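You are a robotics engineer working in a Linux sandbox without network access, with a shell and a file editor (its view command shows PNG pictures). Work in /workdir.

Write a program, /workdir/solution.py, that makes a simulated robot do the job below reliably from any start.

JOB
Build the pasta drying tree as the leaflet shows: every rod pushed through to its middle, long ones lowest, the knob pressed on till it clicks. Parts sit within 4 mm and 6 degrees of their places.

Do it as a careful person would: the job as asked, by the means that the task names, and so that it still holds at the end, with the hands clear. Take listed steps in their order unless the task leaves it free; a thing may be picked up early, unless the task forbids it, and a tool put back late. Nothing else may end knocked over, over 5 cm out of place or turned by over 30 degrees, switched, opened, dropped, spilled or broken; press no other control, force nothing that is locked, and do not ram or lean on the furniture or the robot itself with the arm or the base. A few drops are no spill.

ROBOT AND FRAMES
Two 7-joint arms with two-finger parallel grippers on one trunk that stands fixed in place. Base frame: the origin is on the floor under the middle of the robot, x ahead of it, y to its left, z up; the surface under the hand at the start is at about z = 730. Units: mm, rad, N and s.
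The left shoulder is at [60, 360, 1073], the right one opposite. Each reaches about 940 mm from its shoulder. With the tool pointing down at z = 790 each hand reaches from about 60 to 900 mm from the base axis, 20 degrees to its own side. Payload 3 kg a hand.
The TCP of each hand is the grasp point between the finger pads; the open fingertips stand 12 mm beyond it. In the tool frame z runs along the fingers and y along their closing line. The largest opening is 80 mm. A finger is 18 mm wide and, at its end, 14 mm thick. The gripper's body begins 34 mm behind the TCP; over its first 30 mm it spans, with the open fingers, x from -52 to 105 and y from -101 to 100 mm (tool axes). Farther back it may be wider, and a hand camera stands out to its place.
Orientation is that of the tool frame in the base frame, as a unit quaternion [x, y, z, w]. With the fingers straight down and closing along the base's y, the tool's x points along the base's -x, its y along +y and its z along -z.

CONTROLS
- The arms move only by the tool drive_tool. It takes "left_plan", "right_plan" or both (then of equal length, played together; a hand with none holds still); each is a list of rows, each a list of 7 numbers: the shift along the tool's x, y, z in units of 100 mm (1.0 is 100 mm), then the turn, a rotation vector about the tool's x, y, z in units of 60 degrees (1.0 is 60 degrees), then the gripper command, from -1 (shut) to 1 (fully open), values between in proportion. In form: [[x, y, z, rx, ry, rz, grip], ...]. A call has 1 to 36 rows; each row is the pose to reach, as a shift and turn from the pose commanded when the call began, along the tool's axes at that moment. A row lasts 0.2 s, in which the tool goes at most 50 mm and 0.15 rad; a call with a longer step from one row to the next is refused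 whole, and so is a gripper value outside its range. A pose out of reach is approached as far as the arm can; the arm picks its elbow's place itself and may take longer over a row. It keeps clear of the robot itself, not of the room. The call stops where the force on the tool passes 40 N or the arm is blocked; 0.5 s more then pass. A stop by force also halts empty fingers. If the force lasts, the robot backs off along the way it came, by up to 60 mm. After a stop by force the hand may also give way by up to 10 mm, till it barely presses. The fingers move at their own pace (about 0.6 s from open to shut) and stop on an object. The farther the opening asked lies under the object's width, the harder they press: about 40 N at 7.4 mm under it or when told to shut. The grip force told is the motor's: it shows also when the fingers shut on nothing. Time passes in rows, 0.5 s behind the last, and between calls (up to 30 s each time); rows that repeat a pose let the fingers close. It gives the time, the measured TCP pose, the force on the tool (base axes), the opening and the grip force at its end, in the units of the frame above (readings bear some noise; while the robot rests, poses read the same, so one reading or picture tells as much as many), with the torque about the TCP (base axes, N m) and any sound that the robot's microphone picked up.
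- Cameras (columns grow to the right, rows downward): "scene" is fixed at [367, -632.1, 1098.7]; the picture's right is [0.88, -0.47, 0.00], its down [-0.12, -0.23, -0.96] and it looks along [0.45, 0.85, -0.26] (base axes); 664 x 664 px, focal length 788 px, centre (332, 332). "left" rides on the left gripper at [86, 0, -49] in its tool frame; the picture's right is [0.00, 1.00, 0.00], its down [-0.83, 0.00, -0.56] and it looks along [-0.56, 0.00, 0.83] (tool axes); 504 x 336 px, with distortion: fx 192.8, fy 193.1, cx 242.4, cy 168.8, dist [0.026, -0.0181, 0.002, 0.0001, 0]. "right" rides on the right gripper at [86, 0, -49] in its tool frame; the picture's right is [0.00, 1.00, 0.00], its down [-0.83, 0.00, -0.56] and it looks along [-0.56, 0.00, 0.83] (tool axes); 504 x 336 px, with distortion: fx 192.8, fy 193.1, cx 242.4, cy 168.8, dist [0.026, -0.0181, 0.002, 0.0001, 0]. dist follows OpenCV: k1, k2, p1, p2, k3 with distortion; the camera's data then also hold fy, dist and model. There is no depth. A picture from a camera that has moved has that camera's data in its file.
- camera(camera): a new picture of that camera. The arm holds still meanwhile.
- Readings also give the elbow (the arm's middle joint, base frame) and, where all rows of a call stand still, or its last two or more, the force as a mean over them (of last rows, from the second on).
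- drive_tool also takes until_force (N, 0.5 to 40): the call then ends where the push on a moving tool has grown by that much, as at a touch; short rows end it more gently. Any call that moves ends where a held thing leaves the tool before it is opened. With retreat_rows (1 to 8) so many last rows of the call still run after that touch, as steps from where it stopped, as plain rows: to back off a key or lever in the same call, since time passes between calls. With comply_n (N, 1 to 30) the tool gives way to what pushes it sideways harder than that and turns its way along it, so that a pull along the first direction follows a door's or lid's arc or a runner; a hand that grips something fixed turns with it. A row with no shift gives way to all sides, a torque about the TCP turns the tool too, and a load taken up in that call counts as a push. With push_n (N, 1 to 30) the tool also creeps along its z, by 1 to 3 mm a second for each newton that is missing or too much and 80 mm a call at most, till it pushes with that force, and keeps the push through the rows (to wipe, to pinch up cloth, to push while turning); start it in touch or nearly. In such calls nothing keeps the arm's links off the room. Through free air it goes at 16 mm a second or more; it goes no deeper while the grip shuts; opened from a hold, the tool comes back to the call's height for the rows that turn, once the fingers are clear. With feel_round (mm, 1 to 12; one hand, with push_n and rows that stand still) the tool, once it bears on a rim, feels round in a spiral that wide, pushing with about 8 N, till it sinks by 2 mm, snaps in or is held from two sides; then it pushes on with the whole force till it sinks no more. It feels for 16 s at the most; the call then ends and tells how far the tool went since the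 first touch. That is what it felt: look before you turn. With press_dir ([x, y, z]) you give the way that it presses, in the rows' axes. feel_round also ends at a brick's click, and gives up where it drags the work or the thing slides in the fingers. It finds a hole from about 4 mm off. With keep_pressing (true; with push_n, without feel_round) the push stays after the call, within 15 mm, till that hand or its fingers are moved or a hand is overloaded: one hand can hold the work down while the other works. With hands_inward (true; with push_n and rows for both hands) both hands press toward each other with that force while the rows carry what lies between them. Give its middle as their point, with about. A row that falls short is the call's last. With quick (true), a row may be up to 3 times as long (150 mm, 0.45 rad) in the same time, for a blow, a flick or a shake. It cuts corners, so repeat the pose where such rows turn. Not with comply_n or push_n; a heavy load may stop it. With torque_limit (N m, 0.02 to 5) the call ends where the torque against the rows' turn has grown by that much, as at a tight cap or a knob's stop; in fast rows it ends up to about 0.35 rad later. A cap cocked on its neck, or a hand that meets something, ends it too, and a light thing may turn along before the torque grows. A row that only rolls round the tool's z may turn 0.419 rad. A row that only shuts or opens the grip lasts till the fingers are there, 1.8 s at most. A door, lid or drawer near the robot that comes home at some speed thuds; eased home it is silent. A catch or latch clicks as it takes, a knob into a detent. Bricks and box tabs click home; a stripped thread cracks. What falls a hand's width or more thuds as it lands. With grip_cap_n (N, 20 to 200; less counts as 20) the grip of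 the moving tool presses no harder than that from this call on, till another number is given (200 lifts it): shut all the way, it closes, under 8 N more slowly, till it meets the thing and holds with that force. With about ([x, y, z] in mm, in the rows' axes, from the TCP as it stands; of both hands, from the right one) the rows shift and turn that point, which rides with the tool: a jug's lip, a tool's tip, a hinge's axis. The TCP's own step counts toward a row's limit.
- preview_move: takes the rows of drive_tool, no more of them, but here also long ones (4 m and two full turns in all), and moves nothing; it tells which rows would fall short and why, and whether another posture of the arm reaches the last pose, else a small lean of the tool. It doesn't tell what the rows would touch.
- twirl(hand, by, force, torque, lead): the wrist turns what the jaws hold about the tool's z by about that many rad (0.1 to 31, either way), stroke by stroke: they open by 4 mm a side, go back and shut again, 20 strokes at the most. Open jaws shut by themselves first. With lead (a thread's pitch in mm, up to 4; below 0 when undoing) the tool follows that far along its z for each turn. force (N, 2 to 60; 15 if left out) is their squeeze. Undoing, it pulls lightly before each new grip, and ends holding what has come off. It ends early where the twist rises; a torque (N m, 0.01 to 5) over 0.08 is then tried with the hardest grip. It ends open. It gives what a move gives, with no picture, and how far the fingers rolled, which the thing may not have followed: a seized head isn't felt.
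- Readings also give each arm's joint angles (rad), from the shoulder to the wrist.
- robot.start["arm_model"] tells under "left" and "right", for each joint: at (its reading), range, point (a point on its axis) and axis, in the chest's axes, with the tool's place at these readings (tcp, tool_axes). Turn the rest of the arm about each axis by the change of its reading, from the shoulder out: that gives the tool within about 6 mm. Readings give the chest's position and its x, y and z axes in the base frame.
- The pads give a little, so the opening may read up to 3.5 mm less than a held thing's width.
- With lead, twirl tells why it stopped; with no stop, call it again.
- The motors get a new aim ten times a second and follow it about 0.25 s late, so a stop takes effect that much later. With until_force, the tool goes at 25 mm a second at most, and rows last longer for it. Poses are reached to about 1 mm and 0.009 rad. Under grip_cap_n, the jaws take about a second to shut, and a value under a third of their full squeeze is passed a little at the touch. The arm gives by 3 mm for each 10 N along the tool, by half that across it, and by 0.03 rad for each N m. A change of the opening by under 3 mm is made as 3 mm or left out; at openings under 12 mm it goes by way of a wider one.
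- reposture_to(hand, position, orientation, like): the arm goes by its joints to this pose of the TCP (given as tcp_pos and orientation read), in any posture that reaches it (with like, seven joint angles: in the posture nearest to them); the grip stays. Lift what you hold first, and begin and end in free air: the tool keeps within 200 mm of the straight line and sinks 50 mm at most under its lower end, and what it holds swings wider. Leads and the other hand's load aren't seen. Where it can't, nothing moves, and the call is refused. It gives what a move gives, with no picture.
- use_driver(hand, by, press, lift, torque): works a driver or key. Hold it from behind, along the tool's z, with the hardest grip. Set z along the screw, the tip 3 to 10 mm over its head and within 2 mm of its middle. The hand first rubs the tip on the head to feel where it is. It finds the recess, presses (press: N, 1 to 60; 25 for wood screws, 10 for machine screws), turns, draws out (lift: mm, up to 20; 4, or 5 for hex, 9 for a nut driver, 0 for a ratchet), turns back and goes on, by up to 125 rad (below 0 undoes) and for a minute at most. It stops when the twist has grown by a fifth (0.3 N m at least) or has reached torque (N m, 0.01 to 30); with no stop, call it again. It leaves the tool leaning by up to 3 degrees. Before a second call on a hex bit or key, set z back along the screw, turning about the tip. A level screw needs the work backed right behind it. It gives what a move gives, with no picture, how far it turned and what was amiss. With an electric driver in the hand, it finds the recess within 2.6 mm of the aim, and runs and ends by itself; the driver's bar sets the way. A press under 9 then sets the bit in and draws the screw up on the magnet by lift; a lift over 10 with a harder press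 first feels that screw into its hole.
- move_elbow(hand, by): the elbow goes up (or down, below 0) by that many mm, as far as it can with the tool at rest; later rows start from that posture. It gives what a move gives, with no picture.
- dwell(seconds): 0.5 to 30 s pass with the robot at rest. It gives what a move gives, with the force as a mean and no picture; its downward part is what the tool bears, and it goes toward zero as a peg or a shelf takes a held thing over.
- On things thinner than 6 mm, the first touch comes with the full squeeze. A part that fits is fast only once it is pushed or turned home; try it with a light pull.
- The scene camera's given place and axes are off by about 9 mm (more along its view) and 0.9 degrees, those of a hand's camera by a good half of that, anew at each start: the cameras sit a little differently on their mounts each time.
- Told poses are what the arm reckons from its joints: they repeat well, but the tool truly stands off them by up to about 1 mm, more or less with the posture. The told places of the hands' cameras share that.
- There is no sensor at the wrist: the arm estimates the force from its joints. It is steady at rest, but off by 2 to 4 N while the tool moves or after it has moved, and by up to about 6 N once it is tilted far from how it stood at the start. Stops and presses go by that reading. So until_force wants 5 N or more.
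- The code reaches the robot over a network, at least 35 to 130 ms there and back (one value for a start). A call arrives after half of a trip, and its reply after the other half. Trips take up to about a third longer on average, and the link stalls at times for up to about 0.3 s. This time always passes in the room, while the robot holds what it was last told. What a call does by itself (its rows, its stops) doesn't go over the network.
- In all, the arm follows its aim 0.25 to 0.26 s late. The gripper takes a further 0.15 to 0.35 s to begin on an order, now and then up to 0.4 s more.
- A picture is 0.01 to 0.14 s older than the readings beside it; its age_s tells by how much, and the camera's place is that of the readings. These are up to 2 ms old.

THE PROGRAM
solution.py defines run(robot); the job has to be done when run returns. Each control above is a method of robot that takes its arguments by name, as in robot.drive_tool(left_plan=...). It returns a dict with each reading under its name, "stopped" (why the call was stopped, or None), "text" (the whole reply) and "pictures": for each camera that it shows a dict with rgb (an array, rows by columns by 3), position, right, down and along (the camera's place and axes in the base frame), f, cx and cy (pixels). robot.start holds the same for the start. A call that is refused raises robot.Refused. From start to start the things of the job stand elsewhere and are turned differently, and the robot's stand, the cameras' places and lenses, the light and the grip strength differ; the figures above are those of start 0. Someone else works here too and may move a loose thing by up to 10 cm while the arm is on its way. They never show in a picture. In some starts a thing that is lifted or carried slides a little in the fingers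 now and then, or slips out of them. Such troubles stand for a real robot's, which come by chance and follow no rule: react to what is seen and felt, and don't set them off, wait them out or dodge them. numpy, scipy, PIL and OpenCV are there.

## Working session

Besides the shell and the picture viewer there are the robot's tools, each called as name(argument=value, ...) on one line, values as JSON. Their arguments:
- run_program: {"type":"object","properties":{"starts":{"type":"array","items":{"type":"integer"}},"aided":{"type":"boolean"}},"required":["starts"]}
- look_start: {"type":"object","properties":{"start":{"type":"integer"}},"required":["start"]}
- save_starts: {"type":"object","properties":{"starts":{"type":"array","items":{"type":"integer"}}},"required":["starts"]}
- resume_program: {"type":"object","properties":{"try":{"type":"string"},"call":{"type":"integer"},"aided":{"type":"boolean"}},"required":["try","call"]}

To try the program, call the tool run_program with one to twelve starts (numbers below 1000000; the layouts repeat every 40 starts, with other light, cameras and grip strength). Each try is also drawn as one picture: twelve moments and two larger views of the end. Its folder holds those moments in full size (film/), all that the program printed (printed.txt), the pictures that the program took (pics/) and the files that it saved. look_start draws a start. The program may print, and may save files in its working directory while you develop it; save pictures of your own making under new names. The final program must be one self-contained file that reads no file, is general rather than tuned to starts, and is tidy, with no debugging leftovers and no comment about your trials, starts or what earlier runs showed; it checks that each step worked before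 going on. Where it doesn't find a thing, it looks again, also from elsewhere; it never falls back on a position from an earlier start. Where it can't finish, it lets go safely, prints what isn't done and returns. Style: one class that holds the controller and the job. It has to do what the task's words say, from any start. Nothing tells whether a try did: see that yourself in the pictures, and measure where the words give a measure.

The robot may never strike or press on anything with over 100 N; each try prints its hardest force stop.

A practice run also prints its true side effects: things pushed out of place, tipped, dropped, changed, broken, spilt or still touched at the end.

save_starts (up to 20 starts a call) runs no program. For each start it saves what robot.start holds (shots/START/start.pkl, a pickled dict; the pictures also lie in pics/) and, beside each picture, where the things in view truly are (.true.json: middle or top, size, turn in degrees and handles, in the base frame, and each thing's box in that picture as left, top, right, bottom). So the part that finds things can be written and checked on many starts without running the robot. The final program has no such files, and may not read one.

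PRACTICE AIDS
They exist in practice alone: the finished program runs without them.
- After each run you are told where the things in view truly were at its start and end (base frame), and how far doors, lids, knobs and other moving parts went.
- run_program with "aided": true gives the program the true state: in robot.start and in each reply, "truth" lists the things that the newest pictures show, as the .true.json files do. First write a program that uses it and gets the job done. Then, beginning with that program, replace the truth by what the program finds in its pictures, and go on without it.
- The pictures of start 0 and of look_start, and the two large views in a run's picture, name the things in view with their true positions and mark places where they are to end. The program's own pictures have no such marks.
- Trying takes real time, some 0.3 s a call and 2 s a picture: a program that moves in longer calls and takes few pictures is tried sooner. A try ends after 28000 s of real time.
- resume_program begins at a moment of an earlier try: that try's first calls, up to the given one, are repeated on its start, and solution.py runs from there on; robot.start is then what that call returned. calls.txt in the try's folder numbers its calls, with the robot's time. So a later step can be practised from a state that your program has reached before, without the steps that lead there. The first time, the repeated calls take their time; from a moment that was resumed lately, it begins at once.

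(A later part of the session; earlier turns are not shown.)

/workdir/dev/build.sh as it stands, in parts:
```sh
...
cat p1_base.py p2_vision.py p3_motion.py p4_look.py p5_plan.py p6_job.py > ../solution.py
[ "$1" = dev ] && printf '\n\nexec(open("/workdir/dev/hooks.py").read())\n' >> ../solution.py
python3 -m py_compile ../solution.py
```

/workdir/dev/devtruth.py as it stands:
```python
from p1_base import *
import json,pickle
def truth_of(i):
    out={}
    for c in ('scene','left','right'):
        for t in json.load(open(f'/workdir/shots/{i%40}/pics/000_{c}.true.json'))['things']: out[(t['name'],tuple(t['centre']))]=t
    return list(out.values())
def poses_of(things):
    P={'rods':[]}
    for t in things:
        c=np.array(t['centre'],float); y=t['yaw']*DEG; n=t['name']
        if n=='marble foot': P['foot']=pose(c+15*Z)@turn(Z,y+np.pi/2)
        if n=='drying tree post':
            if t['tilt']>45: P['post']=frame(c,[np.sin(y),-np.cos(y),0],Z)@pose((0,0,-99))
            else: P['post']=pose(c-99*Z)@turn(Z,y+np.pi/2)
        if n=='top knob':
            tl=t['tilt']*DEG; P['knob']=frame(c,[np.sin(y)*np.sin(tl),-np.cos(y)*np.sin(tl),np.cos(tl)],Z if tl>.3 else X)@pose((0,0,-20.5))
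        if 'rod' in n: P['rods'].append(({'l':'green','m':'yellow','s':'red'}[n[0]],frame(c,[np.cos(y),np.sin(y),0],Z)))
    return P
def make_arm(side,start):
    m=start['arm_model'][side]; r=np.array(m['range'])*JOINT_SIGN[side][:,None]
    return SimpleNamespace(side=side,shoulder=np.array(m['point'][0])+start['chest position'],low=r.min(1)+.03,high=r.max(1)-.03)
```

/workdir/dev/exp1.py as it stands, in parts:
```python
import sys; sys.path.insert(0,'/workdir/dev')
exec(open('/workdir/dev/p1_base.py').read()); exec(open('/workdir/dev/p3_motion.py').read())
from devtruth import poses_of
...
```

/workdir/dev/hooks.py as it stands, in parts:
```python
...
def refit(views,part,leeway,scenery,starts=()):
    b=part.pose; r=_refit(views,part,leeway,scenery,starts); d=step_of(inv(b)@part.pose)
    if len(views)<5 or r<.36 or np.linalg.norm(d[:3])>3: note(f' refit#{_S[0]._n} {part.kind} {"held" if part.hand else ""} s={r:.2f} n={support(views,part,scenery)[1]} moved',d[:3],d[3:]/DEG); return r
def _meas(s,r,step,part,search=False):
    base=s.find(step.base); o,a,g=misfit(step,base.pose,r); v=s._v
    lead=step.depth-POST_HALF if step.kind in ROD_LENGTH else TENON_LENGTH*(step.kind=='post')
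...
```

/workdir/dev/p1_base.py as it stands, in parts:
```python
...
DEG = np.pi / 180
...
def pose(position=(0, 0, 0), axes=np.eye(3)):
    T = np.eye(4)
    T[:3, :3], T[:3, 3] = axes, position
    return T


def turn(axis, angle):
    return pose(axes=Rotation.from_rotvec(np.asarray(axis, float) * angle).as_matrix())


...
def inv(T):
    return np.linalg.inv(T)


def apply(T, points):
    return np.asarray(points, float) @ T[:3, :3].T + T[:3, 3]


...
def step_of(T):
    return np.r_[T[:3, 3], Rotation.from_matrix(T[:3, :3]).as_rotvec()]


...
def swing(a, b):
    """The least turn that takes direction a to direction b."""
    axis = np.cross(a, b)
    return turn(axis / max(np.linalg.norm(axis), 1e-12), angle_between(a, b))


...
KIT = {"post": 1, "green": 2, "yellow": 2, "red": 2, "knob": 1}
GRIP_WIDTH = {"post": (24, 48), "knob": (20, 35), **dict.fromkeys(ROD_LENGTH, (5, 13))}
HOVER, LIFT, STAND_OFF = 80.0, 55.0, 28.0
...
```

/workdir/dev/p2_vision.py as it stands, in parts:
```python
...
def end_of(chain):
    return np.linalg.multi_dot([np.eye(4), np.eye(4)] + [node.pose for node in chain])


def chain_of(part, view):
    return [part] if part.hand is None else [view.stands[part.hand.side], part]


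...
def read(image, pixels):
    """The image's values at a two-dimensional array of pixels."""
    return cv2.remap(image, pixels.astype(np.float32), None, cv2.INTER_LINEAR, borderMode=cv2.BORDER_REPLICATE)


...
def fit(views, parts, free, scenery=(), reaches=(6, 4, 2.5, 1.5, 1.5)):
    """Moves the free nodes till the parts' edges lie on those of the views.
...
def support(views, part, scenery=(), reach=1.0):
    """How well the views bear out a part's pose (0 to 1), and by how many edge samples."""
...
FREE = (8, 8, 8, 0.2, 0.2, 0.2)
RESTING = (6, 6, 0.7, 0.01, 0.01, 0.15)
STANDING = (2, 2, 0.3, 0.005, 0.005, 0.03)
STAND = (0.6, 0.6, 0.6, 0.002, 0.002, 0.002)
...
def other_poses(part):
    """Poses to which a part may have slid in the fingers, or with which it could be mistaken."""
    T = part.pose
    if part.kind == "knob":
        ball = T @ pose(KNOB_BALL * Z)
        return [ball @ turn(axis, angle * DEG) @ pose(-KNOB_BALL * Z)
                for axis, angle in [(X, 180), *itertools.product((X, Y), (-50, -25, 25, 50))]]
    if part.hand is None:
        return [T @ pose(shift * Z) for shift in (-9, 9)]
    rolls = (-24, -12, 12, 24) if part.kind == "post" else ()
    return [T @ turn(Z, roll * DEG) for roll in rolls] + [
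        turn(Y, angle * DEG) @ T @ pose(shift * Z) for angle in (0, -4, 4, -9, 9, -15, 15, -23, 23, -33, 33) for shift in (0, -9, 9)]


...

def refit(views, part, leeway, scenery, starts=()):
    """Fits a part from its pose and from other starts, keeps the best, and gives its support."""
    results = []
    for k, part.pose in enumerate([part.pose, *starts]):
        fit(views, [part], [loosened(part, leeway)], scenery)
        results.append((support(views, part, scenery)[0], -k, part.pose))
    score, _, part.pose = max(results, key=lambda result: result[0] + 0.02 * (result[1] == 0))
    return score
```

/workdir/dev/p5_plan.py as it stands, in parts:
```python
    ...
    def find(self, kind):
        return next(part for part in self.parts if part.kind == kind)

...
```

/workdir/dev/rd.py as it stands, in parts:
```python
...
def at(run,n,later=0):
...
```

```bash
cd /workdir && cat dev/p5_plan.py dev/p6_job.py; cat dev/rd.py
```

```text
    # ------------------------------------------------------------ planning

    def find(self, kind):
        return next(part for part in self.parts if part.kind == kind)

    def seats_for(self, step):
        """The poses in which a step's part may end, each with the pose from which it goes in."""
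        place = self.find(step.base).pose @ step.place
        return [SimpleNamespace(pose=place @ T, start=place @ T @ pose((step.depth + STAND_OFF) * Z), cost=0.0)
                for T in symmetries(step.kind)]

    def resting_seats(self, part):
        """Poses just above free places on the board where a part can be laid down."""
        board, foot = self.find("board").pose, self.find("foot").pose
        things = [shape for other in self.parts if other is not part for shape in part_blocks(other.kind, self.place_of(other))][1:]
        if part.kind == "knob":
            things.append(block(foot, (0, 0, 0), (0, 0, 200), ROD_LENGTH["green"] / 2))
        middle, height = {"post": (POST_LENGTH / 2, POST_HALF), "knob": (KNOB_BALL, 15)}.get(part.kind, (0, ROD_RADIUS))
        seats = []
        for x, y, way in itertools.product(range(-110, 60, 40), range(-330, 331, 30), ring(8)):
            T = board @ frame((x, y, height + 12), way, Z) @ pose(-middle * Z)
            shape = moved_balls(T, part_balls(part.kind))
            if (abs(apply(inv(board), shape[:, :3])[:, :2]) < np.subtract(BOARD_HALF, 5)).all():
                cost = tightness(clearance(shape, things), 50) + x / 100 + 1.1 + self.random.random()
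                seats += [SimpleNamespace(pose=T @ turn(Z, roll * DEG), start=shifted(T @ turn(Z, roll * DEG), LIFT * Z), cost=cost)
                          for roll in range(0, 360, 90 if part.kind == "post" else 360)]
        return sorted(seats, key=lambda seat: seat.cost)[:48]

    def plan_placing(self, arm, grip, opening, seats, blocks):
        """The seat that suits this grip best, with the tool's poses and first posture, and its cost."""
        starts, ends = (np.array([getattr(seat, end) for seat in seats]) @ grip for end in ("start", "pose"))
        aways = ends @ pose(-HOVER * Z)
        sweep = np.r_[np.linspace(starts, ends, 5), np.linspace(ends, aways, 4)[1:]]
        gaps = clearance(moved_balls(sweep, hand_balls(opening)), blocks).min(0)

        def search(seat, tools):
            bound = max(least_strain(arm, tool) for tool in tools[:2])
            yield bound
            q, cost = self.posture_for(arm, tools, blocks)
            yield max(cost - bound, 0)
            return SimpleNamespace(seat=seat, tools=tools, q=q)

        return cheapest((seat.cost + tightness(gap - 3, 20), search(seat, tools))
                        for seat, gap, *tools in zip(seats, gaps, starts, ends, aways))

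    def plan_picking(self, part, lift, seats=None):
        """The arm and grasp by which a part is best taken, moved by lift and brought to one of the seats."""
        blocks = self.obstacles(self.arms["left"], (part, self.arms["right"]))
        own = part_blocks(part.kind, part.pose)
        grasps = grasps_of(part.kind)
        upright = part.pose if part.kind == "post" else frame(part.pose[:3, 3], part.pose[:3, 2], Z + 0.01 * X)

        @functools.cache
        def placing_cost(side, k):
            return self.plan_placing(self.arms[side], grasps[k].pose, grasps[k].opening, seats, blocks)[1] if seats else 0

        def search(arm, k, T):
            tool = T @ grasps[k].pose
            tools = [tool @ pose(-HOVER * Z), tool, shifted(tool, lift)]
            bound = least_strain(arm, tool)
            yield bound
            shape = moved_balls(np.linspace(tool, [tools[0], tools[2]], 4), hand_balls(grasps[k].opening))
            yield tightness(min(clearance(shape, blocks).min(), clearance(shape[:, 0], own).min() + 6), 10)
            yield placing_cost(arm.side, k)
            q, cost = self.posture_for(arm, tools, blocks)
            yield max(cost - bound, 0)
            return SimpleNamespace(arm=arm, part=part, turned=T, grasp=grasps[k], tools=tools, q=q)

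        searches = []
        for T in upright @ symmetries(part.kind):
            for k, option in enumerate(grasps):
                closing, pointing = T[2, :3] @ option.pose[:3, 1:3]
                if abs(closing) < 0.72 and pointing < 0.1:
                    searches += [(option.cost + 5 * closing ** 2, search(arm, k, T)) for arm in self.arms.values()]
        return cheapest(searches)

    # ------------------------------------------------------------ handling parts

    def holds(self, arm, kind):
        low, high = GRIP_WIDTH[kind]
        return low < arm.width < high

    def take(self, plan):
        """Grasps a part as planned, following it with the hand's camera on the way down."""
        arm, part, grip = plan.arm, plan.part, plan.grasp.pose
        part.pose = plan.turned
        self.set_jaws(arm, plan.grasp.opening)
        self.approach(arm, plan)
        for back in (HOVER / 2, 0):
            score = refit(self.look(arm.side), part, RESTING, self.parts, other_poses(part))
            distance, angle = apart(part.pose @ grip, plan.tools[1])
            if score < SURE or distance > 12 or angle > 0.25:
                raise Setback(f"the {part.kind} part has been moved")
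            goal = part.pose @ grip @ pose(-back * Z)
            if not self.line(arm, goal, 10, until_force=12) and apart(arm.tool, goal)[0] > 5:
                raise Setback(f"the hand did not get down to the {part.kind} part")
        self.set_jaws(arm, 0)
        if not self.holds(arm, part.kind):
            raise Setback(f"the fingers missed the {part.kind} part")
        part.origin, part.pose, part.hand, arm.held = part.pose, inv(grip), arm, part

    def lift(self, arm):
        """Lifts what the hand has grasped and sees how it sits in the fingers."""
        part = arm.held
        if not self.line(arm, shifted(arm.aim, LIFT * Z), 12) or not self.holds(arm, part.kind):
            raise Setback(f"the {part.kind} part did not come up")
        if refit(self.look(arm.side, "scene"), part, FREE, self.parts, other_poses(part)) < SURE:
            self.lay_down(arm)
            raise Setback(f"the {part.kind} part sits oddly in the fingers")

    def let_go(self, arm):
        if arm.held is not None:
            arm.held.pose = self.place_of(arm.held)
            arm.held.hand = arm.held = None
        self.set_jaws(arm, max(arm.width + 18, arm.opening, 28))
        self.withdraw(arm)

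    def plan_held(self, arm, seats):
        return self.plan_placing(arm, inv(arm.held.pose), arm.width + 18, seats, self.obstacles(arm, [self.other(arm)]))[0]

    def lay_down(self, arm, seats=None):
        """Lays the held part on one of the seats; else on a free place of the board or where it came from."""
        back = SimpleNamespace(pose=shifted(arm.held.origin, 12 * Z), start=shifted(arm.held.origin, LIFT * Z), cost=4.0)
        plan = self.plan_held(arm, seats or [back, *self.resting_seats(arm.held)])
        if plan is None:
            raise Setback(f"there is no place to lay the {arm.held.kind} part down")
        self.approach(arm, plan)
        self.line(arm, shifted(plan.tools[1], -15 * Z), 10, until_force=6)
        self.let_go(arm)

    def move_over(self, part):
        """Lays a part where it can be grasped better."""
        seats = self.resting_seats(part)
        plan, _ = self.plan_picking(part, LIFT * Z, seats)
        if plan is None:
            raise Setback(f"no hand can get at the {part.kind} part")
        self.take(plan)
        self.lift(plan.arm)
        self.lay_down(plan.arm, seats)

    def align(self, step, arm, seat, search):
        """Steers the held part to just before its hole, in line with it. Gives how far out it then is."""
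        part, out = arm.held, step.depth + 6
        for trial in range(6):
            now = self.measure(step, part, search and trial == 0)
            goal = self.find(step.base).pose @ seat @ pose(out * Z)
            if step.kind in ROUND:
                goal = frame(goal[:3, 3], goal[:3, 2], now[:3, 0])
            lead = pose(-Z * (step.depth - POST_HALF if step.kind in ROD_LENGTH else TENON_LENGTH * (step.kind == "post")))
            miss = step_of(inv(goal @ lead) @ now @ lead)
            slack = 1 + trial / 2
            if np.linalg.norm(miss[:2]) < 0.35 * slack and abs(miss[2]) < 3 and np.linalg.norm(miss[3:]) < 0.4 * DEG * slack * (1 + 3 * (step.kind == "knob")):
                return out + miss[2]
            tool = goal @ inv(now) @ arm.aim
            path = self.sweep(arm, arm.q, [tool, shifted(tool, -out * goal[:3, 2])])
            if path is None or self.room(arm, path, hand_balls(arm.width), self.obstacles(arm, [self.other(arm)])).min() < 0:
                raise Setback(f"the {part.kind} part has turned too far in the fingers")
            if not self.line(arm, tool, 8, until_force=10):
                raise Setback(f"the hand stopped on its way to the {step.base}")
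        raise Setback(f"the {part.kind} part does not come into line")

    def slide(self, step, arm, axis, out, goal):
        """Slides the held part along the axis from so far out to the goal. Gives where it then is."""
        base = self.find(step.base)
        self.line(arm, shifted(arm.aim, (goal - out) * axis), 6, until_force=7 if step.kind in ROD_LENGTH else 12)
        if not self.holds(arm, step.kind):
            raise Setback(f"the {step.kind} part has slipped out")
        now = self.measure(step, arm.held)
        return (now[:3, 3] - (base.pose @ step.place)[:3, 3]) @ axis

    def enter(self, step, arm):
        """Brings the held part to its hole and a little way into it. Gives the way out and how far out it is."""
        plan = self.plan_held(arm, self.seats_for(step))
        if plan is None:
            self.lay_down(arm)
            raise Setback(f"the {step.kind} part can't be put in with this grasp")
        base = self.find(step.base)
        seat = inv(base.pose) @ plan.seat.pose
        self.approach(arm, plan)
        self.watch(step, arm)
        for trial in range(3):
            out = self.align(step, arm, seat, trial == 0)
            axis, clear = (base.pose @ seat)[:3, 2], arm.aim
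            try:
                out = self.slide(step, arm, axis, out, step.depth - 8)
                if out < step.depth - 4.5:
                    return axis, out
            except Setback:
                self.line(arm, shifted(clear, 10 * axis), 6)
                raise
            self.line(arm, shifted(clear, 10 * axis), 6)
        raise Setback(f"the {step.kind} part does not go into its hole")

    def push_home(self, step, arm, axis, out):
        """Pushes a part that has entered its hole to its place, and the knob on till it clicks."""
        if step.kind == "knob":
            self.line(arm, shifted(arm.aim, -out * axis), 3)
            for _ in range(7):
                if self.clicked or arm.force @ axis > 28 or not self.line(arm, shifted(arm.aim, -3 * axis), 3):
                    break
            self.line(arm, shifted(arm.aim, max((arm.tool - arm.aim)[:3, 3] @ axis - 2, 0) * axis), 5)
            return
        beyond, halts = 2.0 * (step.kind == "post"), 0
        while abs(out) > 0.8 and halts < 3:
            goal = np.sign(out) * max(abs(out) - 50, -beyond)
            before, out = out, self.slide(step, arm, axis, out, goal)
            halts += abs(out - goal) > 4 or abs(before) < 4

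    def press_knob(self, knob):
        """Presses on the knob's tip with shut fingers."""
        tip = apply(knob.pose, KNOB_OUTLINE[-1, 0] * Z)
        seats = [SimpleNamespace(pose=T, start=shifted(T, 30 * Z), cost=lean / 0.2)
                 for way, lean in itertools.product(ring(8), (0, 0.2, 0.4)) for T in [frame(tip, -Z, way) @ turn(Y, lean)]]
        options = [(self.plan_placing(arm, pose(-12 * Z), 0, seats, self.obstacles(arm, (knob, self.other(arm)))), arm)
                   for arm in self.arms.values()]
        (plan, _), arm = min(options, key=lambda option: option[0][1])
        if plan is None:
            raise Setback("no hand can press on the knob")
        self.set_jaws(arm, 0)
        self.approach(arm, plan)
        self.line(arm, shifted(plan.tools[1], -25 * Z), 3, until_force=34)
        self.clicked |= arm.force[2] > 30
        self.line(arm, shifted(arm.aim, 50 * Z), 10)

    # ------------------------------------------------------------ the job

    def part_in(self, step):
        """The resting part that is in this step's hole, and how far it stands out."""
        for base, part in itertools.product(self.parts, repeat=2):
            if (base.kind, part.kind) == (step.base, step.kind) and base.hand is None and part.hand is None:
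                out, aside, angle = misfit(step, base.pose, part.pose)
                if abs(out) < step.depth - 2 and aside < 4 and angle < (14 if step.kind == "knob" else 6) * DEG:
                    return part, out
        return None, np.inf

    def is_done(self, step):
        return abs(self.part_in(step)[1]) < 2.8 and (self.clicked or step.kind != "knob")

    def fetch(self, step):
        """Lifts a loose part for a step in a grasp that suits its place. Gives the arm."""
        for arm in self.arms.values():
            if arm.held is not None and arm.held.kind == step.kind:
                return arm
            if arm.held is not None:
                self.lay_down(arm)
        used = [self.part_in(other)[0] for other in STEPS]
        loose = [part for part in self.parts if part.kind == step.kind and not among(part, used)]
        if not loose:
            raise Setback(f"the {step.kind} part is not to be seen")
        for _ in range(3):
            plan, _ = min((self.plan_picking(part, LIFT * Z, self.seats_for(step)) for part in loose), key=lambda option: option[1])
            if plan is not None:
                self.take(plan)
                self.lift(plan.arm)
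                return plan.arm
            self.move_over(loose[0])
        raise Setback(f"the {step.kind} part can't be grasped")

    def free_knob(self):
        """Moves the knob aside if the rods would keep the hands from it."""
        resting, post = self.parts, self.find("post")
        knob = next((part for part in resting if part.kind == "knob"), None)
        if knob is None or knob.hand or self.part_in(STEPS[-1])[0]:
            return
        self.parts = [part for part in resting if part.kind not in ROD_LENGTH]
        self.parts += [new_part(step.kind, post.pose @ step.place) for step in STEPS[1:-1]]
        plan, cost = self.plan_picking(knob, LIFT * Z, self.seats_for(STEPS[-1]))
        self.parts = resting
        if plan is None:
            self.move_over(knob)

    def do(self, step):
        """Does one step, or mends it where the part is in its hole but not home."""
        part, out = self.part_in(step)
        if part is None:
            self.clicked &= step.kind != "knob"
            arm = self.fetch(step)
            axis, out = self.enter(step, arm)
        elif step.kind == "knob":
            return self.press_knob(part)
        else:
            axis = (self.find(step.base).pose @ step.place)[:3, 2]
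            plan, _ = self.plan_picking(part, -out * axis)
            if plan is None:
                raise Setback(f"no hand can get at the {step.kind} part")
            arm = plan.arm
            self.take(plan)
        held = arm.held
        try:
            if part is not None:
                self.watch(step, arm)
            self.push_home(step, arm, axis, out)
        finally:
            self.let_go(arm)
        self.measure(step, held)

    def recover(self):
        """After a setback: an empty hand opens and draws back."""
        for arm in self.arms.values():
            self.set_jaws(arm, arm.opening)
            if arm.held is None or not self.holds(arm, arm.held.kind):
                self.let_go(arm)

    def run(self):
        best, stalls = -1, 0
        for attempt in range(20):
            try:
                self.survey(attempt)
                if all(map(self.is_done, STEPS)):
                    break
                for step in STEPS:
                    if step is STEPS[1] and not self.is_done(step):
                        self.free_knob()
                    for _ in range(3):
                        if not self.is_done(step):
                            self.do(step)
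                    if not self.is_done(step):
                        raise Setback(f"{step.name} did not work")
            except Setback as setback:
                print(f"Setback: {setback}; looking again.")
                self.recover()
            done = sum(map(self.is_done, STEPS))
            best, stalls = max(best, done), (stalls + 1) * (done <= best)
            if stalls == 5:
                break
        self.finish()

    def finish(self):
        """Lays down what is still held, takes the hands clear and tells what is not done."""
        for arm in self.arms.values():
            try:
                if arm.held is not None:
                    self.lay_down(arm)
                self.park(arm)
            except Setback as setback:
                print(f"While clearing the hands: {setback}.")
        undone = [step.name for step in STEPS if not self.is_done(step)]
        print("Not done: " + "; ".join(undone) if undone else "The drying tree is built.")


def run(robot):
    PastaTree(robot).run()
"""Offline access to a run's dump: s,views = at(run,index[,state_index])"""
import sys,pickle,time,glob,functools as _f; sys.path.insert(0,'/workdir/dev')
exec(''.join(open(f'/workdir/dev/{f}.py').read() for f in ('p1_base','p2_vision','p3_motion','p4_look','p5_plan','p6_job')))
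_v=open('/workdir/dev/vis.py').read(); exec(_v[_v.index('def overlay'):])
np.set_printoptions(precision=2,suppress=True,linewidth=200)
@_f.lru_cache(2)
def load(run): return pickle.load(open(glob.glob(f'/workdir/runs/{run}*/dump.pkl')[0],'rb'))
def at(run,n,later=0):
    start,dump=load(run); s=PastaTree(SimpleNamespace(start=start)); pics,st=dump[n]; st2=dump[min(n+later,len(dump)-1)][1]
    for k,(T,g) in st2['cams'].items(): s.cameras[k].pose=T; s.cameras[k].gain=g
    for k,a in s.arms.items(): a.tool,a.q,a.width,a.opening,a.aim=st['arms'][k]
    for k,T,h in st2['parts']:
        p=new_part(k,T); s.parts.append(p)
        if h: p.hand=s.arms[h]; p.hand.held=p
    if s.parts: s.near_edge=s.parts[0].pose[0,3]-200
    return s,s.views_of(pics)
if __name__=='__main__':
    # rd.py run later n n n ... -> dev/v/m.png
    ims=[]
    for n in sys.argv[3:]:
        s,V=at(sys.argv[1],int(n),int(sys.argv[2]))
        for v in V:
            im=overlay(v,[p for p in s.parts if p.kind not in('board','leaflet')],2,scenery=s.parts,screens=True); cv2.putText(im,n,(5,25),0,.9,(255,255,0),2); ims.append(im)
    sheet('m',ims,2,(780,520))
```

```bash
cd /workdir && python3 - <<'E'
p='dev/hooks.py'; t=open(p).read()
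t=t.replace("d[3:]/DEG); return r\n","d[3:]/DEG)\n    return r\n")
open(p,'w').write(t)
E
cd dev && python3 rd.py 020 1 14 15 19 && cat ../runs/019_start76/log.txt | head -40; sed -n '/def overlay/,$p' vis.py
```

```text
  28.6 SURVEY 17s [('foot', 727, 212, 772), ('leaflet', 987, 178, 730), ('post', 719, 568, 758), ('green', 738, 57, 759), ('green', 747, -63, 759), ('yellow', 753, -143, 759), ('yellow', 744, -23, 759), ('red', 750, -103, 759), ('red', 741, 17, 759), ('knob', 617, 177, 758)] [inf, inf, inf, inf, inf, inf, inf, inf]
  28.6 DO the post into the foot
  28.6 plan post left at106 tilt-0 cam+1 lean-1 op50 c2.5 1s at [725.7 567.1 765.4]
  51.1  refit#8 post  s=0.53 n=186 moved [0.1 1.9 0.5] [ 0.   0.2 -0.1]
  53.5  refit#9 post  s=0.59 n=183 moved [-0.  -0.1 -0.1] [-0.   0.  -0.1]
  57.3  took w 32.0 err [ 0.2 -1.7  0.5]
  58.9  refit#10 post held s=0.69 n=98 moved [ 0.1  0.6 -0.7] [-0.2 -0.1 -1.5]
  72.6  watch 1s cam [727.3 -30.2 885.5] holder z [1.  0.1 0. ]
  72.6  refit#11 post held s=0.50 n=190 moved [ 0.4 -0.5  0.7] [ 0.  -0.   3.4]
  72.6  meas#11 out=52.2 tip [-0.4  0.4] ang=2.82 s 0.57/98 0.37/91 0.00/0 0.45/248 base [727.  211.2 772.3] F [ 1.6 -3.9 -2.8]
  75.8  meas#12 out=30.4 tip [0.1 0.3] ang=0.86 s 0.56/97 0.37/121 0.00/0 0.39/226 base [727.  210.9 772.3] F [ 2.  -4.9 -1.5]
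  77.0  meas#13 out=30.2 tip [-0.3 -0. ] ang=0.11 s 0.56/97 0.36/96 0.00/0 0.41/226 base [727.1 210.8 772.4] F [ 2.  -4.3 -1.5]
  78.5  meas#14 out=15.2 tip [-0.3 -0.7] ang=1.13 s 0.59/101 0.31/87 0.00/0 0.42/206 base [727.2 210.9 772.5] F [ 2.1 -5.6 -1.4]
  80.0  meas#15 out=0.3 tip [-0.5 -1.1] ang=0.81 s 0.60/96 0.32/73 0.00/0 0.41/173 base [727.2 211.1 772.6] F [ 0.3 -6.   3.6]
  84.0  meas#16 out=0.1 tip [-0.3 -0.2] ang=0.10 s 0.54/150 0.33/73 0.58/123 0.43/190 base [727.2 210.4 772.6] F 
  84.0 plan knob right at28 tilt30 cam+1 lean0 op49 c4.0 1s at [610.  173.6 760.5]
  84.0 DO a green rod into bore 1
  84.0 plan green left at81 tilt15 cam+1 lean0 op28 c0.7 0s at [657.3  50.8 762.1]
  84.0 plan green left at81 tilt15 cam+1 lean0 op28 c0.8 0s at [666.2 -69.1 761.9]
  97.3  refit#17 green  s=0.45 n=140 moved [-0.4 -0.1 -1.1] [-0. -0.  0.]
  99.7  refit#18 green  s=0.47 n=136 moved [-0.1 -0.3 -0.1] [-0.   0.1 -0. ]
 103.5  took w 9.0 err [ 1.4 -0.2 -0.4]
 105.1  refit#19 green held s=0.50 n=89 moved [0.1 0.4 1.3] [-0.2  0.7 -0. ]
 130.3  watch 1s cam [574.9 274.5 914.3] holder z [-0.2 -0.3 -0.9]
 130.3  refit#20 green held s=0.48 n=144 moved [ 0.2  0.4 -0. ] [ 0.3 -0.1 -0. ]
 130.3  meas#20 out=-173.1 tip [ 0.  -1.6] ang=0.86 s 0.41/89 0.51/55 0.36/20 0.51/291 base [727.  210.9 852.9] F [ 1.9 -0.1  0.3]
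 133.2  meas#21 out=-151.8 tip [0.1 0.3] ang=0.05 s 0.42/90 0.49/64 0.42/16 0.49/287 base [727.2 210.7 853. ] F [ 1.8 -0.3  0.3]
 134.8  meas#22 out=-138.2 tip [-0.3  0.2] ang=0.07 s 0.48/74 0.42/53 0.41/13 0.51/274 base [727.4 210.7 853.1] F [ 0.8 -0.6  0.3]
 137.7  meas#23 out=-88.3 tip [-0.1 -0. ] ang=0.07 s 0.53/55 0.49/60 0.32/7 0.50/275 base [727.5 210.2 853.2] F [ 1.3 -0.6 -0.1]
 140.6  meas#24 out=-37.7 tip [-0.3 -0.9] ang=0.06 s 0.57/43 0.46/81 0.12/6 0.51/295 base [726.8 210.4 853.2] F [3.3 0.1 0.7]
 143.0  meas#25 out=-0.4 tip [-0.3 -0.3] ang=0.12 s 0.57/36 0.43/102 0.10/5 0.48/214 base [726.5 210.4 853.2] F [ 1.7 -0.8  1. ]
 146.5  meas#26 out=-0.8 tip [-1.  -0.9] ang=0.15 s 0.50/66 0.44/114 0.43/53 0.52/298 base [726.8 210.5 853.1] F 
 146.5 DO a green rod into bore 2
 146.5 plan green right at81 tilt15 cam+1 lean0 op28 c0.8 0s at [666.2 -69.1 761.9]
 155.4  refit#27 green  s=0.50 n=138 moved [-0.2 -0.  -0.8] [-0.1  0.1 -0. ]
 157.7  refit#28 green  s=0.44 n=135 moved [-0.   0.4 -0.4] [0.  0.1 0. ]
 161.5  took w 9.3 err [ 1.5  0.4 -0.1]
 163.1  refit#29 green held s=0.30 n=46 moved [22.8 -1.4  0.9] [ -0.8 -10.4  -0.1]
 163.1 LAY DOWN
 163.1 SETBACK there is no place to lay the green part down ['do', 'fetch', 'lift', 'lay_down']
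def overlay(view,parts,scale=3,box=None,scenery=None,screens=False):
    im=cv2.resize((255*view.rgb**(1/GAMMA)).astype(np.uint8),None,fx=scale,fy=scale,interpolation=cv2.INTER_CUBIC); allp=[]
    for part in parts:
        e=showing(view,part,parts if scenery is None else scenery)
        if not len(e): continue
        pts,sl,off,cl=match_edges(view,part,e,1.5); px=project(view,pts)[0]; allp.append(px)
        for p,f,c in zip(px,off,cl):
            cv2.circle(im,tuple(np.round(((p+.5)*scale-.5)*16).astype(int)),16,(0,255,255) if c>.25 and abs(f)<.7 else (255,0,255),-1,cv2.LINE_AA,4)
    if screens:
        yy,xx=np.mgrid[0:view.rgb.shape[0]:2,0:view.rgb.shape[1]:2]; eye=end_of(view.chain)[:3,3]
        h=hidden(eye,eye+900*rays_of(view,np.stack([xx,yy],-1)),view.screens).reshape(xx.shape)
        for x,y in zip(xx[h],yy[h]): im[y*scale,x*scale]=(255,0,0)
    if box=='auto' and allp:
        a=np.vstack(allp); lo=np.maximum(a.min(0)-10,0).astype(int)*scale; hi=(a.max(0)+10).astype(int)*scale; im=im[lo[1]:hi[1],lo[0]:hi[0]]
    return im
def sheet(name,ims,cols=2,cell=None):
    if cell: ims=[cv2.resize(i,None,fx=min(cell[0]/i.shape[1],cell[1]/i.shape[0]),fy=min(cell[0]/i.shape[1],cell[1]/i.shape[0]),interpolation=cv2.INTER_AREA) for i in ims]
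    h=max(i.shape[0] for i in ims); w=max(i.shape[1] for i in ims); W=np.zeros((h*((len(ims)+cols-1)//cols),w*cols,3),np.uint8)
    for k,i in enumerate(ims): W[k//cols*h:k//cols*h+i.shape[0],k%cols*w:k%cols*w+i.shape[1]]=i
    cv2.imwrite(f'/workdir/dev/v/{name}.png',W[...,::-1])
```

View /workdir/dev/v/m.png

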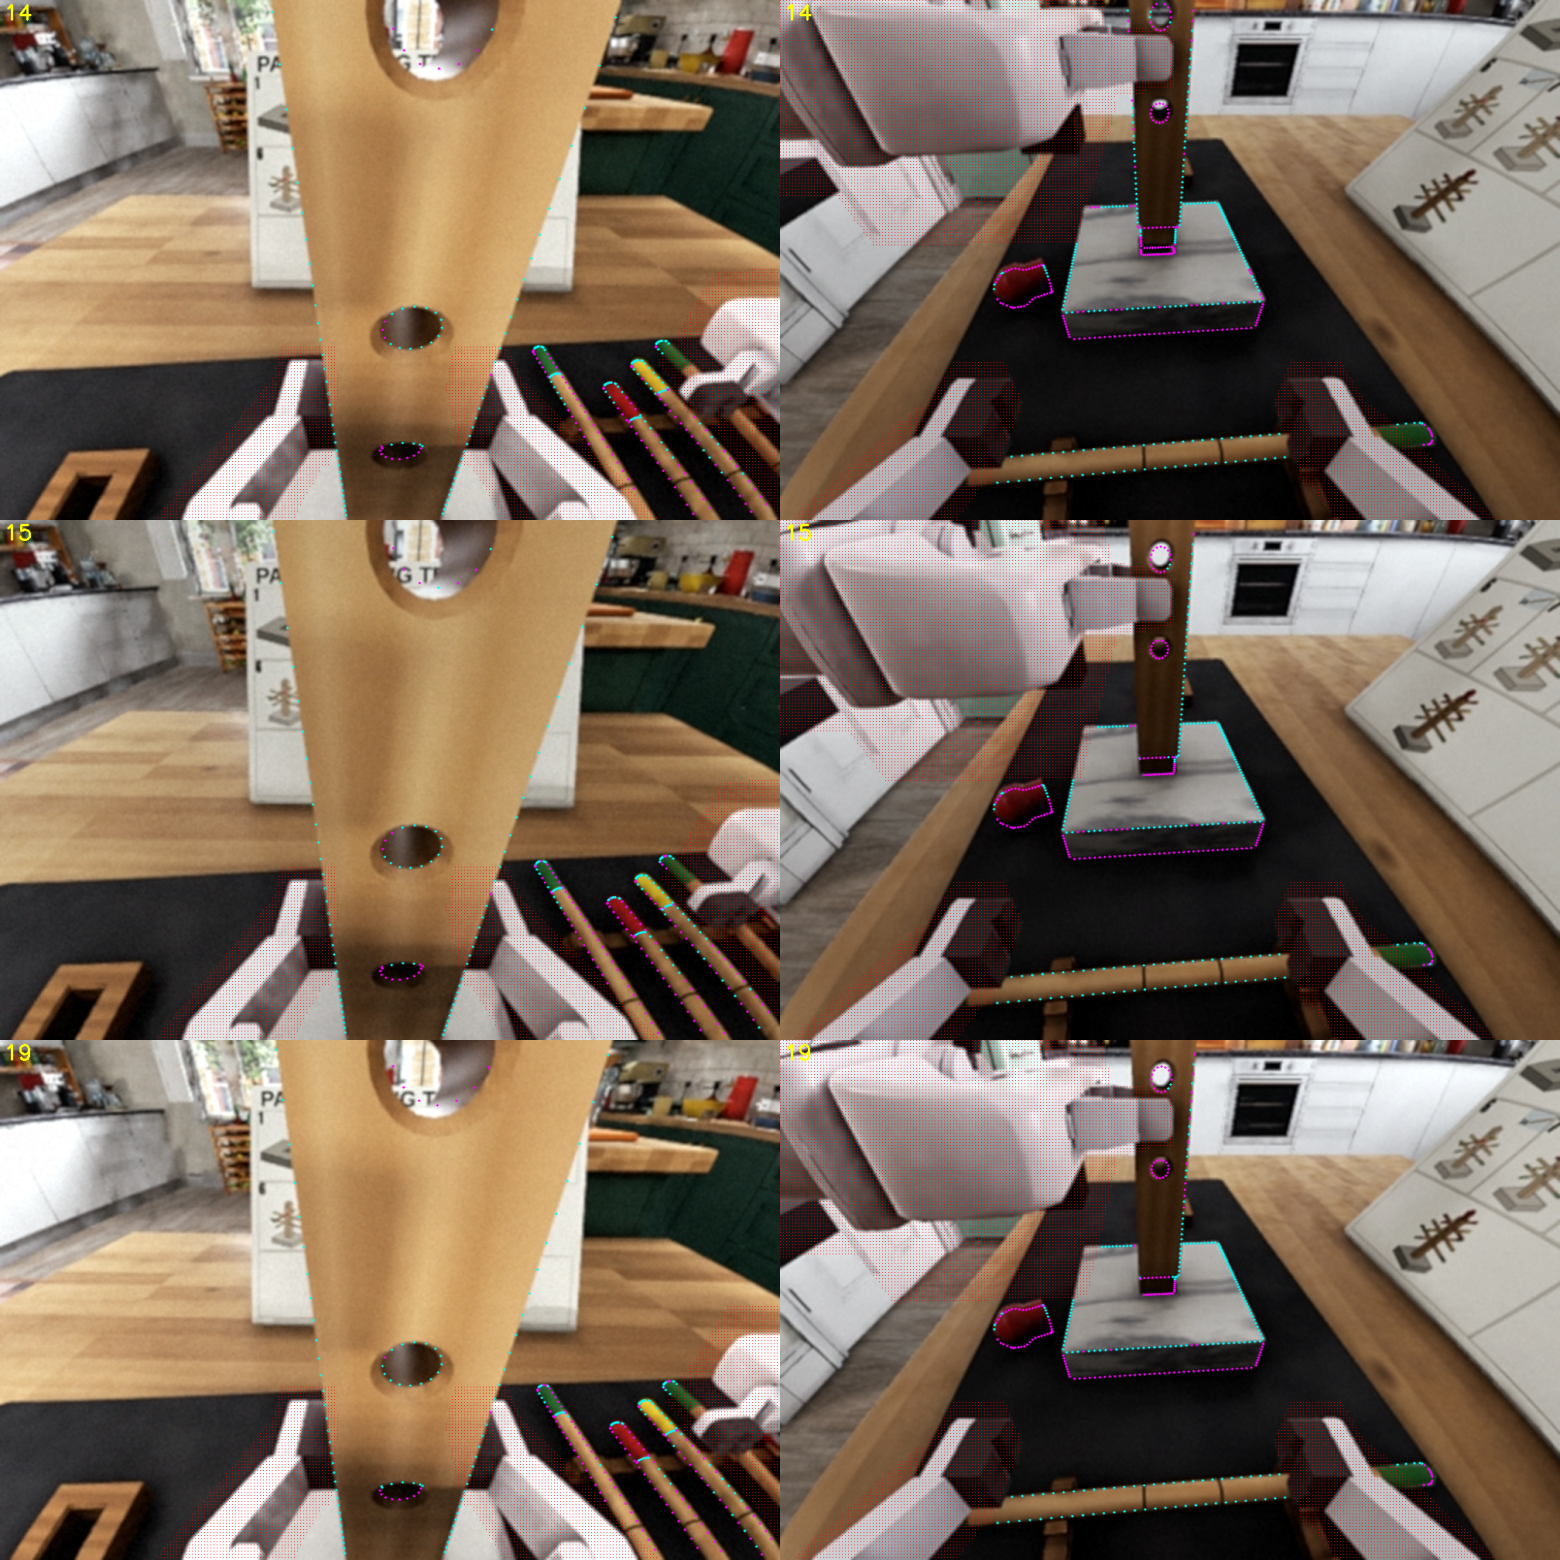

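```bash
cd /workdir && python3 - <<'E'
p='dev/p2_vision.py'; t=open(p).read()
a=t.index('    rolls = (-24, -12'); b=t.index('def refit')
t=t[:a]+'''    return [turn(Y, angle * DEG) @ T @ pose(shift * Z) for angle in (0, -4, 4, -9, 9, -15, 15, -23, 23, -33, 33) for shift in (0, -9, 9)]


def loosened(part, leeway=FREE):
    """A part with its leeway for a fit. A held rod or post is first set square between the pads, where it has to stay."""
    if part.hand and part.kind != "knob":
        face = max(part.pose[:3, :2].T, key=lambda axis: abs(axis[1]))
        part.pose, leeway = swing(face, Y * np.sign(face[1])) @ part.pose, PINCHED
        part.pose[1, 3] = 0
    return part, leeway


'''+t[b:]
t=t.replace("RESTING = (","PINCHED = (8, 0.25, 8, 0.001, 0.2, 0.002)\nRESTING = (")
open(p,'w').write(t)
p='dev/p1_base.py'; t=open(p).read()
t=t.replace('"post": (24, 48)','"post": (26, 35)')
open(p,'w').write(t)
E
cat dev/build.sh; dev/build.sh dev; cd dev; cat > t11.py <<'E'
from rd import *
for run,ns in (('020',(11,12,13,14,15,19)),('019',(11,12,13,14))):
  for n in ns:
    s,V=at(run,n,1); part=s.find('post'); foot=s.find('foot')
    b=inv(foot.pose)@end_of(chain_of(part,V[0])); s0=[support([v],part,s.parts)[0] for v in V]
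    fit(V,[part,foot],[loosened(part),(foot,STANDING)]+[(st,STAND) for st in V[0].stands.values()],s.parts)
    a=inv(foot.pose)@end_of(chain_of(part,V[0]))
    print(run,n,'before',apply(b,-24*Z),step_of(b)[3:]/DEG,'after',apply(a,-24*Z),step_of(a)[3:]/DEG,np.array(s0),np.array([support([v],part,s.parts)[0] for v in V]),part.pose[1])
E
python3 t11.py
```

```text
#!/bin/sh
# build.sh        -> the clean solution.py ;  build.sh dev -> the same with the logging hooks
cd /workdir/dev
cat p1_base.py p2_vision.py p3_motion.py p4_look.py p5_plan.py p6_job.py > ../solution.py
[ "$1" = dev ] && printf '\n\nexec(open("/workdir/dev/hooks.py").read())\n' >> ../solution.py
python3 -m py_compile ../solution.py
020 11 before [ 0.12  0.98 28.76] [   0.08   -0.6  -173.49] after [ 0.77  0.9  28.43] [  -0.02   -0.65 -176.86] [0.6  0.34] [0.59 0.45] [0.   1.   0.   0.31]
020 12 before [-1.68 -0.61  5.08] [  0.59   0.11 179.6 ] after [-0.92 -0.73  5.01] [  0.61   0.13 176.45] [0.59 0.36] [0.6  0.41] [0.  1.  0.  0.3]
020 13 before [0.64 0.18 6.  ] [   0.57   -0.07 -179.99] after [1.28 0.23 6.02] [ -0.41   0.02 176.98] [0.61 0.33] [0.61 0.43] [0.  1.  0.  0.3]
020 14 before [ 0.16 -0.02  5.66] [  0.11  -0.47 179.55] after [ 0.86 -0.19  5.6 ] [  0.18  -0.48 176.96] [0.6  0.31] [0.6  0.38] [0.   1.   0.   0.31]
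020 15 before [-0.65 -0.74 -3.51] [  -0.56    0.11 -179.91] after [ 0.1  -0.82 -3.49] [  0.61  -0.13 177.05] [0.6  0.31] [0.6  0.37] [0.   1.   0.   0.31]
020 19 before [-0.49 -0.71 -3.59] [  -0.65   -0.24 -179.92] after [ 0.18 -0.87 -3.57] [  0.73   0.26 177.59] [0.61 0.29] [0.61 0.38] [0.   1.   0.   0.29]
019 11 before [-0.38  0.46 28.24] [  -0.24   -0.3  -177.19] after [-0.27  0.6  28.14] [  -0.3    -0.31 -178.21] [0.59 0.36] [0.59 0.37] [0.   1.   0.   0.37]
019 12 before [0.03 0.15 6.12] [  0.04  -0.04 179.14] after [0.3  0.59 6.28] [  0.05  -0.04 178.78] [0.59 0.33] [0.59 0.37] [0.   1.   0.   0.35]
019 13 before [-0.38 -0.15  6.03] [  0.     0.12 179.89] after [-0.29  0.09  6.18] [  0.03   0.07 179.73] [0.59 0.34] [0.59 0.36] [0.   1.   0.   0.38]
019 14 before [-0.3  -0.77 -8.92] [  -0.21   -0.36 -178.88] after [-0.01 -0.79 -8.8 ] [  0.17   0.32 179.7 ] [0.6 0.3] [0.6  0.31] [0.   1.   0.   0.38]
```

run_program(starts=[76], aided=true)

```text
start 76: the program ran to its end; ended at 715 s after 527 calls; force stops 0; side effects: none; picture: runs/021_start76/film.png
truly, at the start (base frame, mm): marble foot middle [727.0, 211.0, 757.0], turned -86.0 degrees; drying tree post middle [718.0, 567.0, 758.0], turned 83.0 degrees; long drying rod middle [748.0, -64.0, 759.0], turned 4.0 degrees; long drying rod middle [739.0, 56.0, 759.0], turned 4.0 degrees; medium drying rod middle [754.0, -143.0, 759.0], turned 4.0 degrees; medium drying rod middle [745.0, -24.0, 759.0], turned 4.0 degrees; short drying rod middle [742.0, 16.0, 759.0], turned 4.0 degrees; short drying rod middle [751.0, -103.0, 759.0], turned 4.0 degrees; top knob middle [618.0, 176.0, 757.0], turned -154.0 degrees; black work board middle [728.0, 201.0, 746.0], turned -86.0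 degrees
truly, at the end (base frame, mm): marble foot middle [727.0, 211.0, 757.0], turned -86.0 degrees; drying tree post middle [727.0, 211.0, 871.0], turned 95.0 degrees; long drying rod middle [728.0, 211.0, 873.0], turned 5.0 degrees; long drying rod middle [727.0, 211.0, 851.0], turned -86.0 degrees; medium drying rod middle [727.0, 211.0, 917.0], turned 6.0 degrees; medium drying rod middle [727.0, 210.0, 895.0], turned -85.0 degrees; short drying rod middle [598.0, 464.0, 747.0], turned 94.0 degrees; short drying rod middle [631.0, 14.0, 747.0], turned 94.0 degrees; top knob middle [612.0, 178.0, 757.0], turned 135.0 degrees
Setback: the red part sits oddly in the fingers; looking again.
Setback: the red part does not come into line; looking again.
Setback: the red part does not come into line; looking again.
Setback: the red part does not come into line; looking again.
Setback: the red part does not come into line; looking again.
Setback: the red part does not come into line; looking again.
Not done: a red rod into bore 5; a red rod into bore 6; the knob onto the post
```

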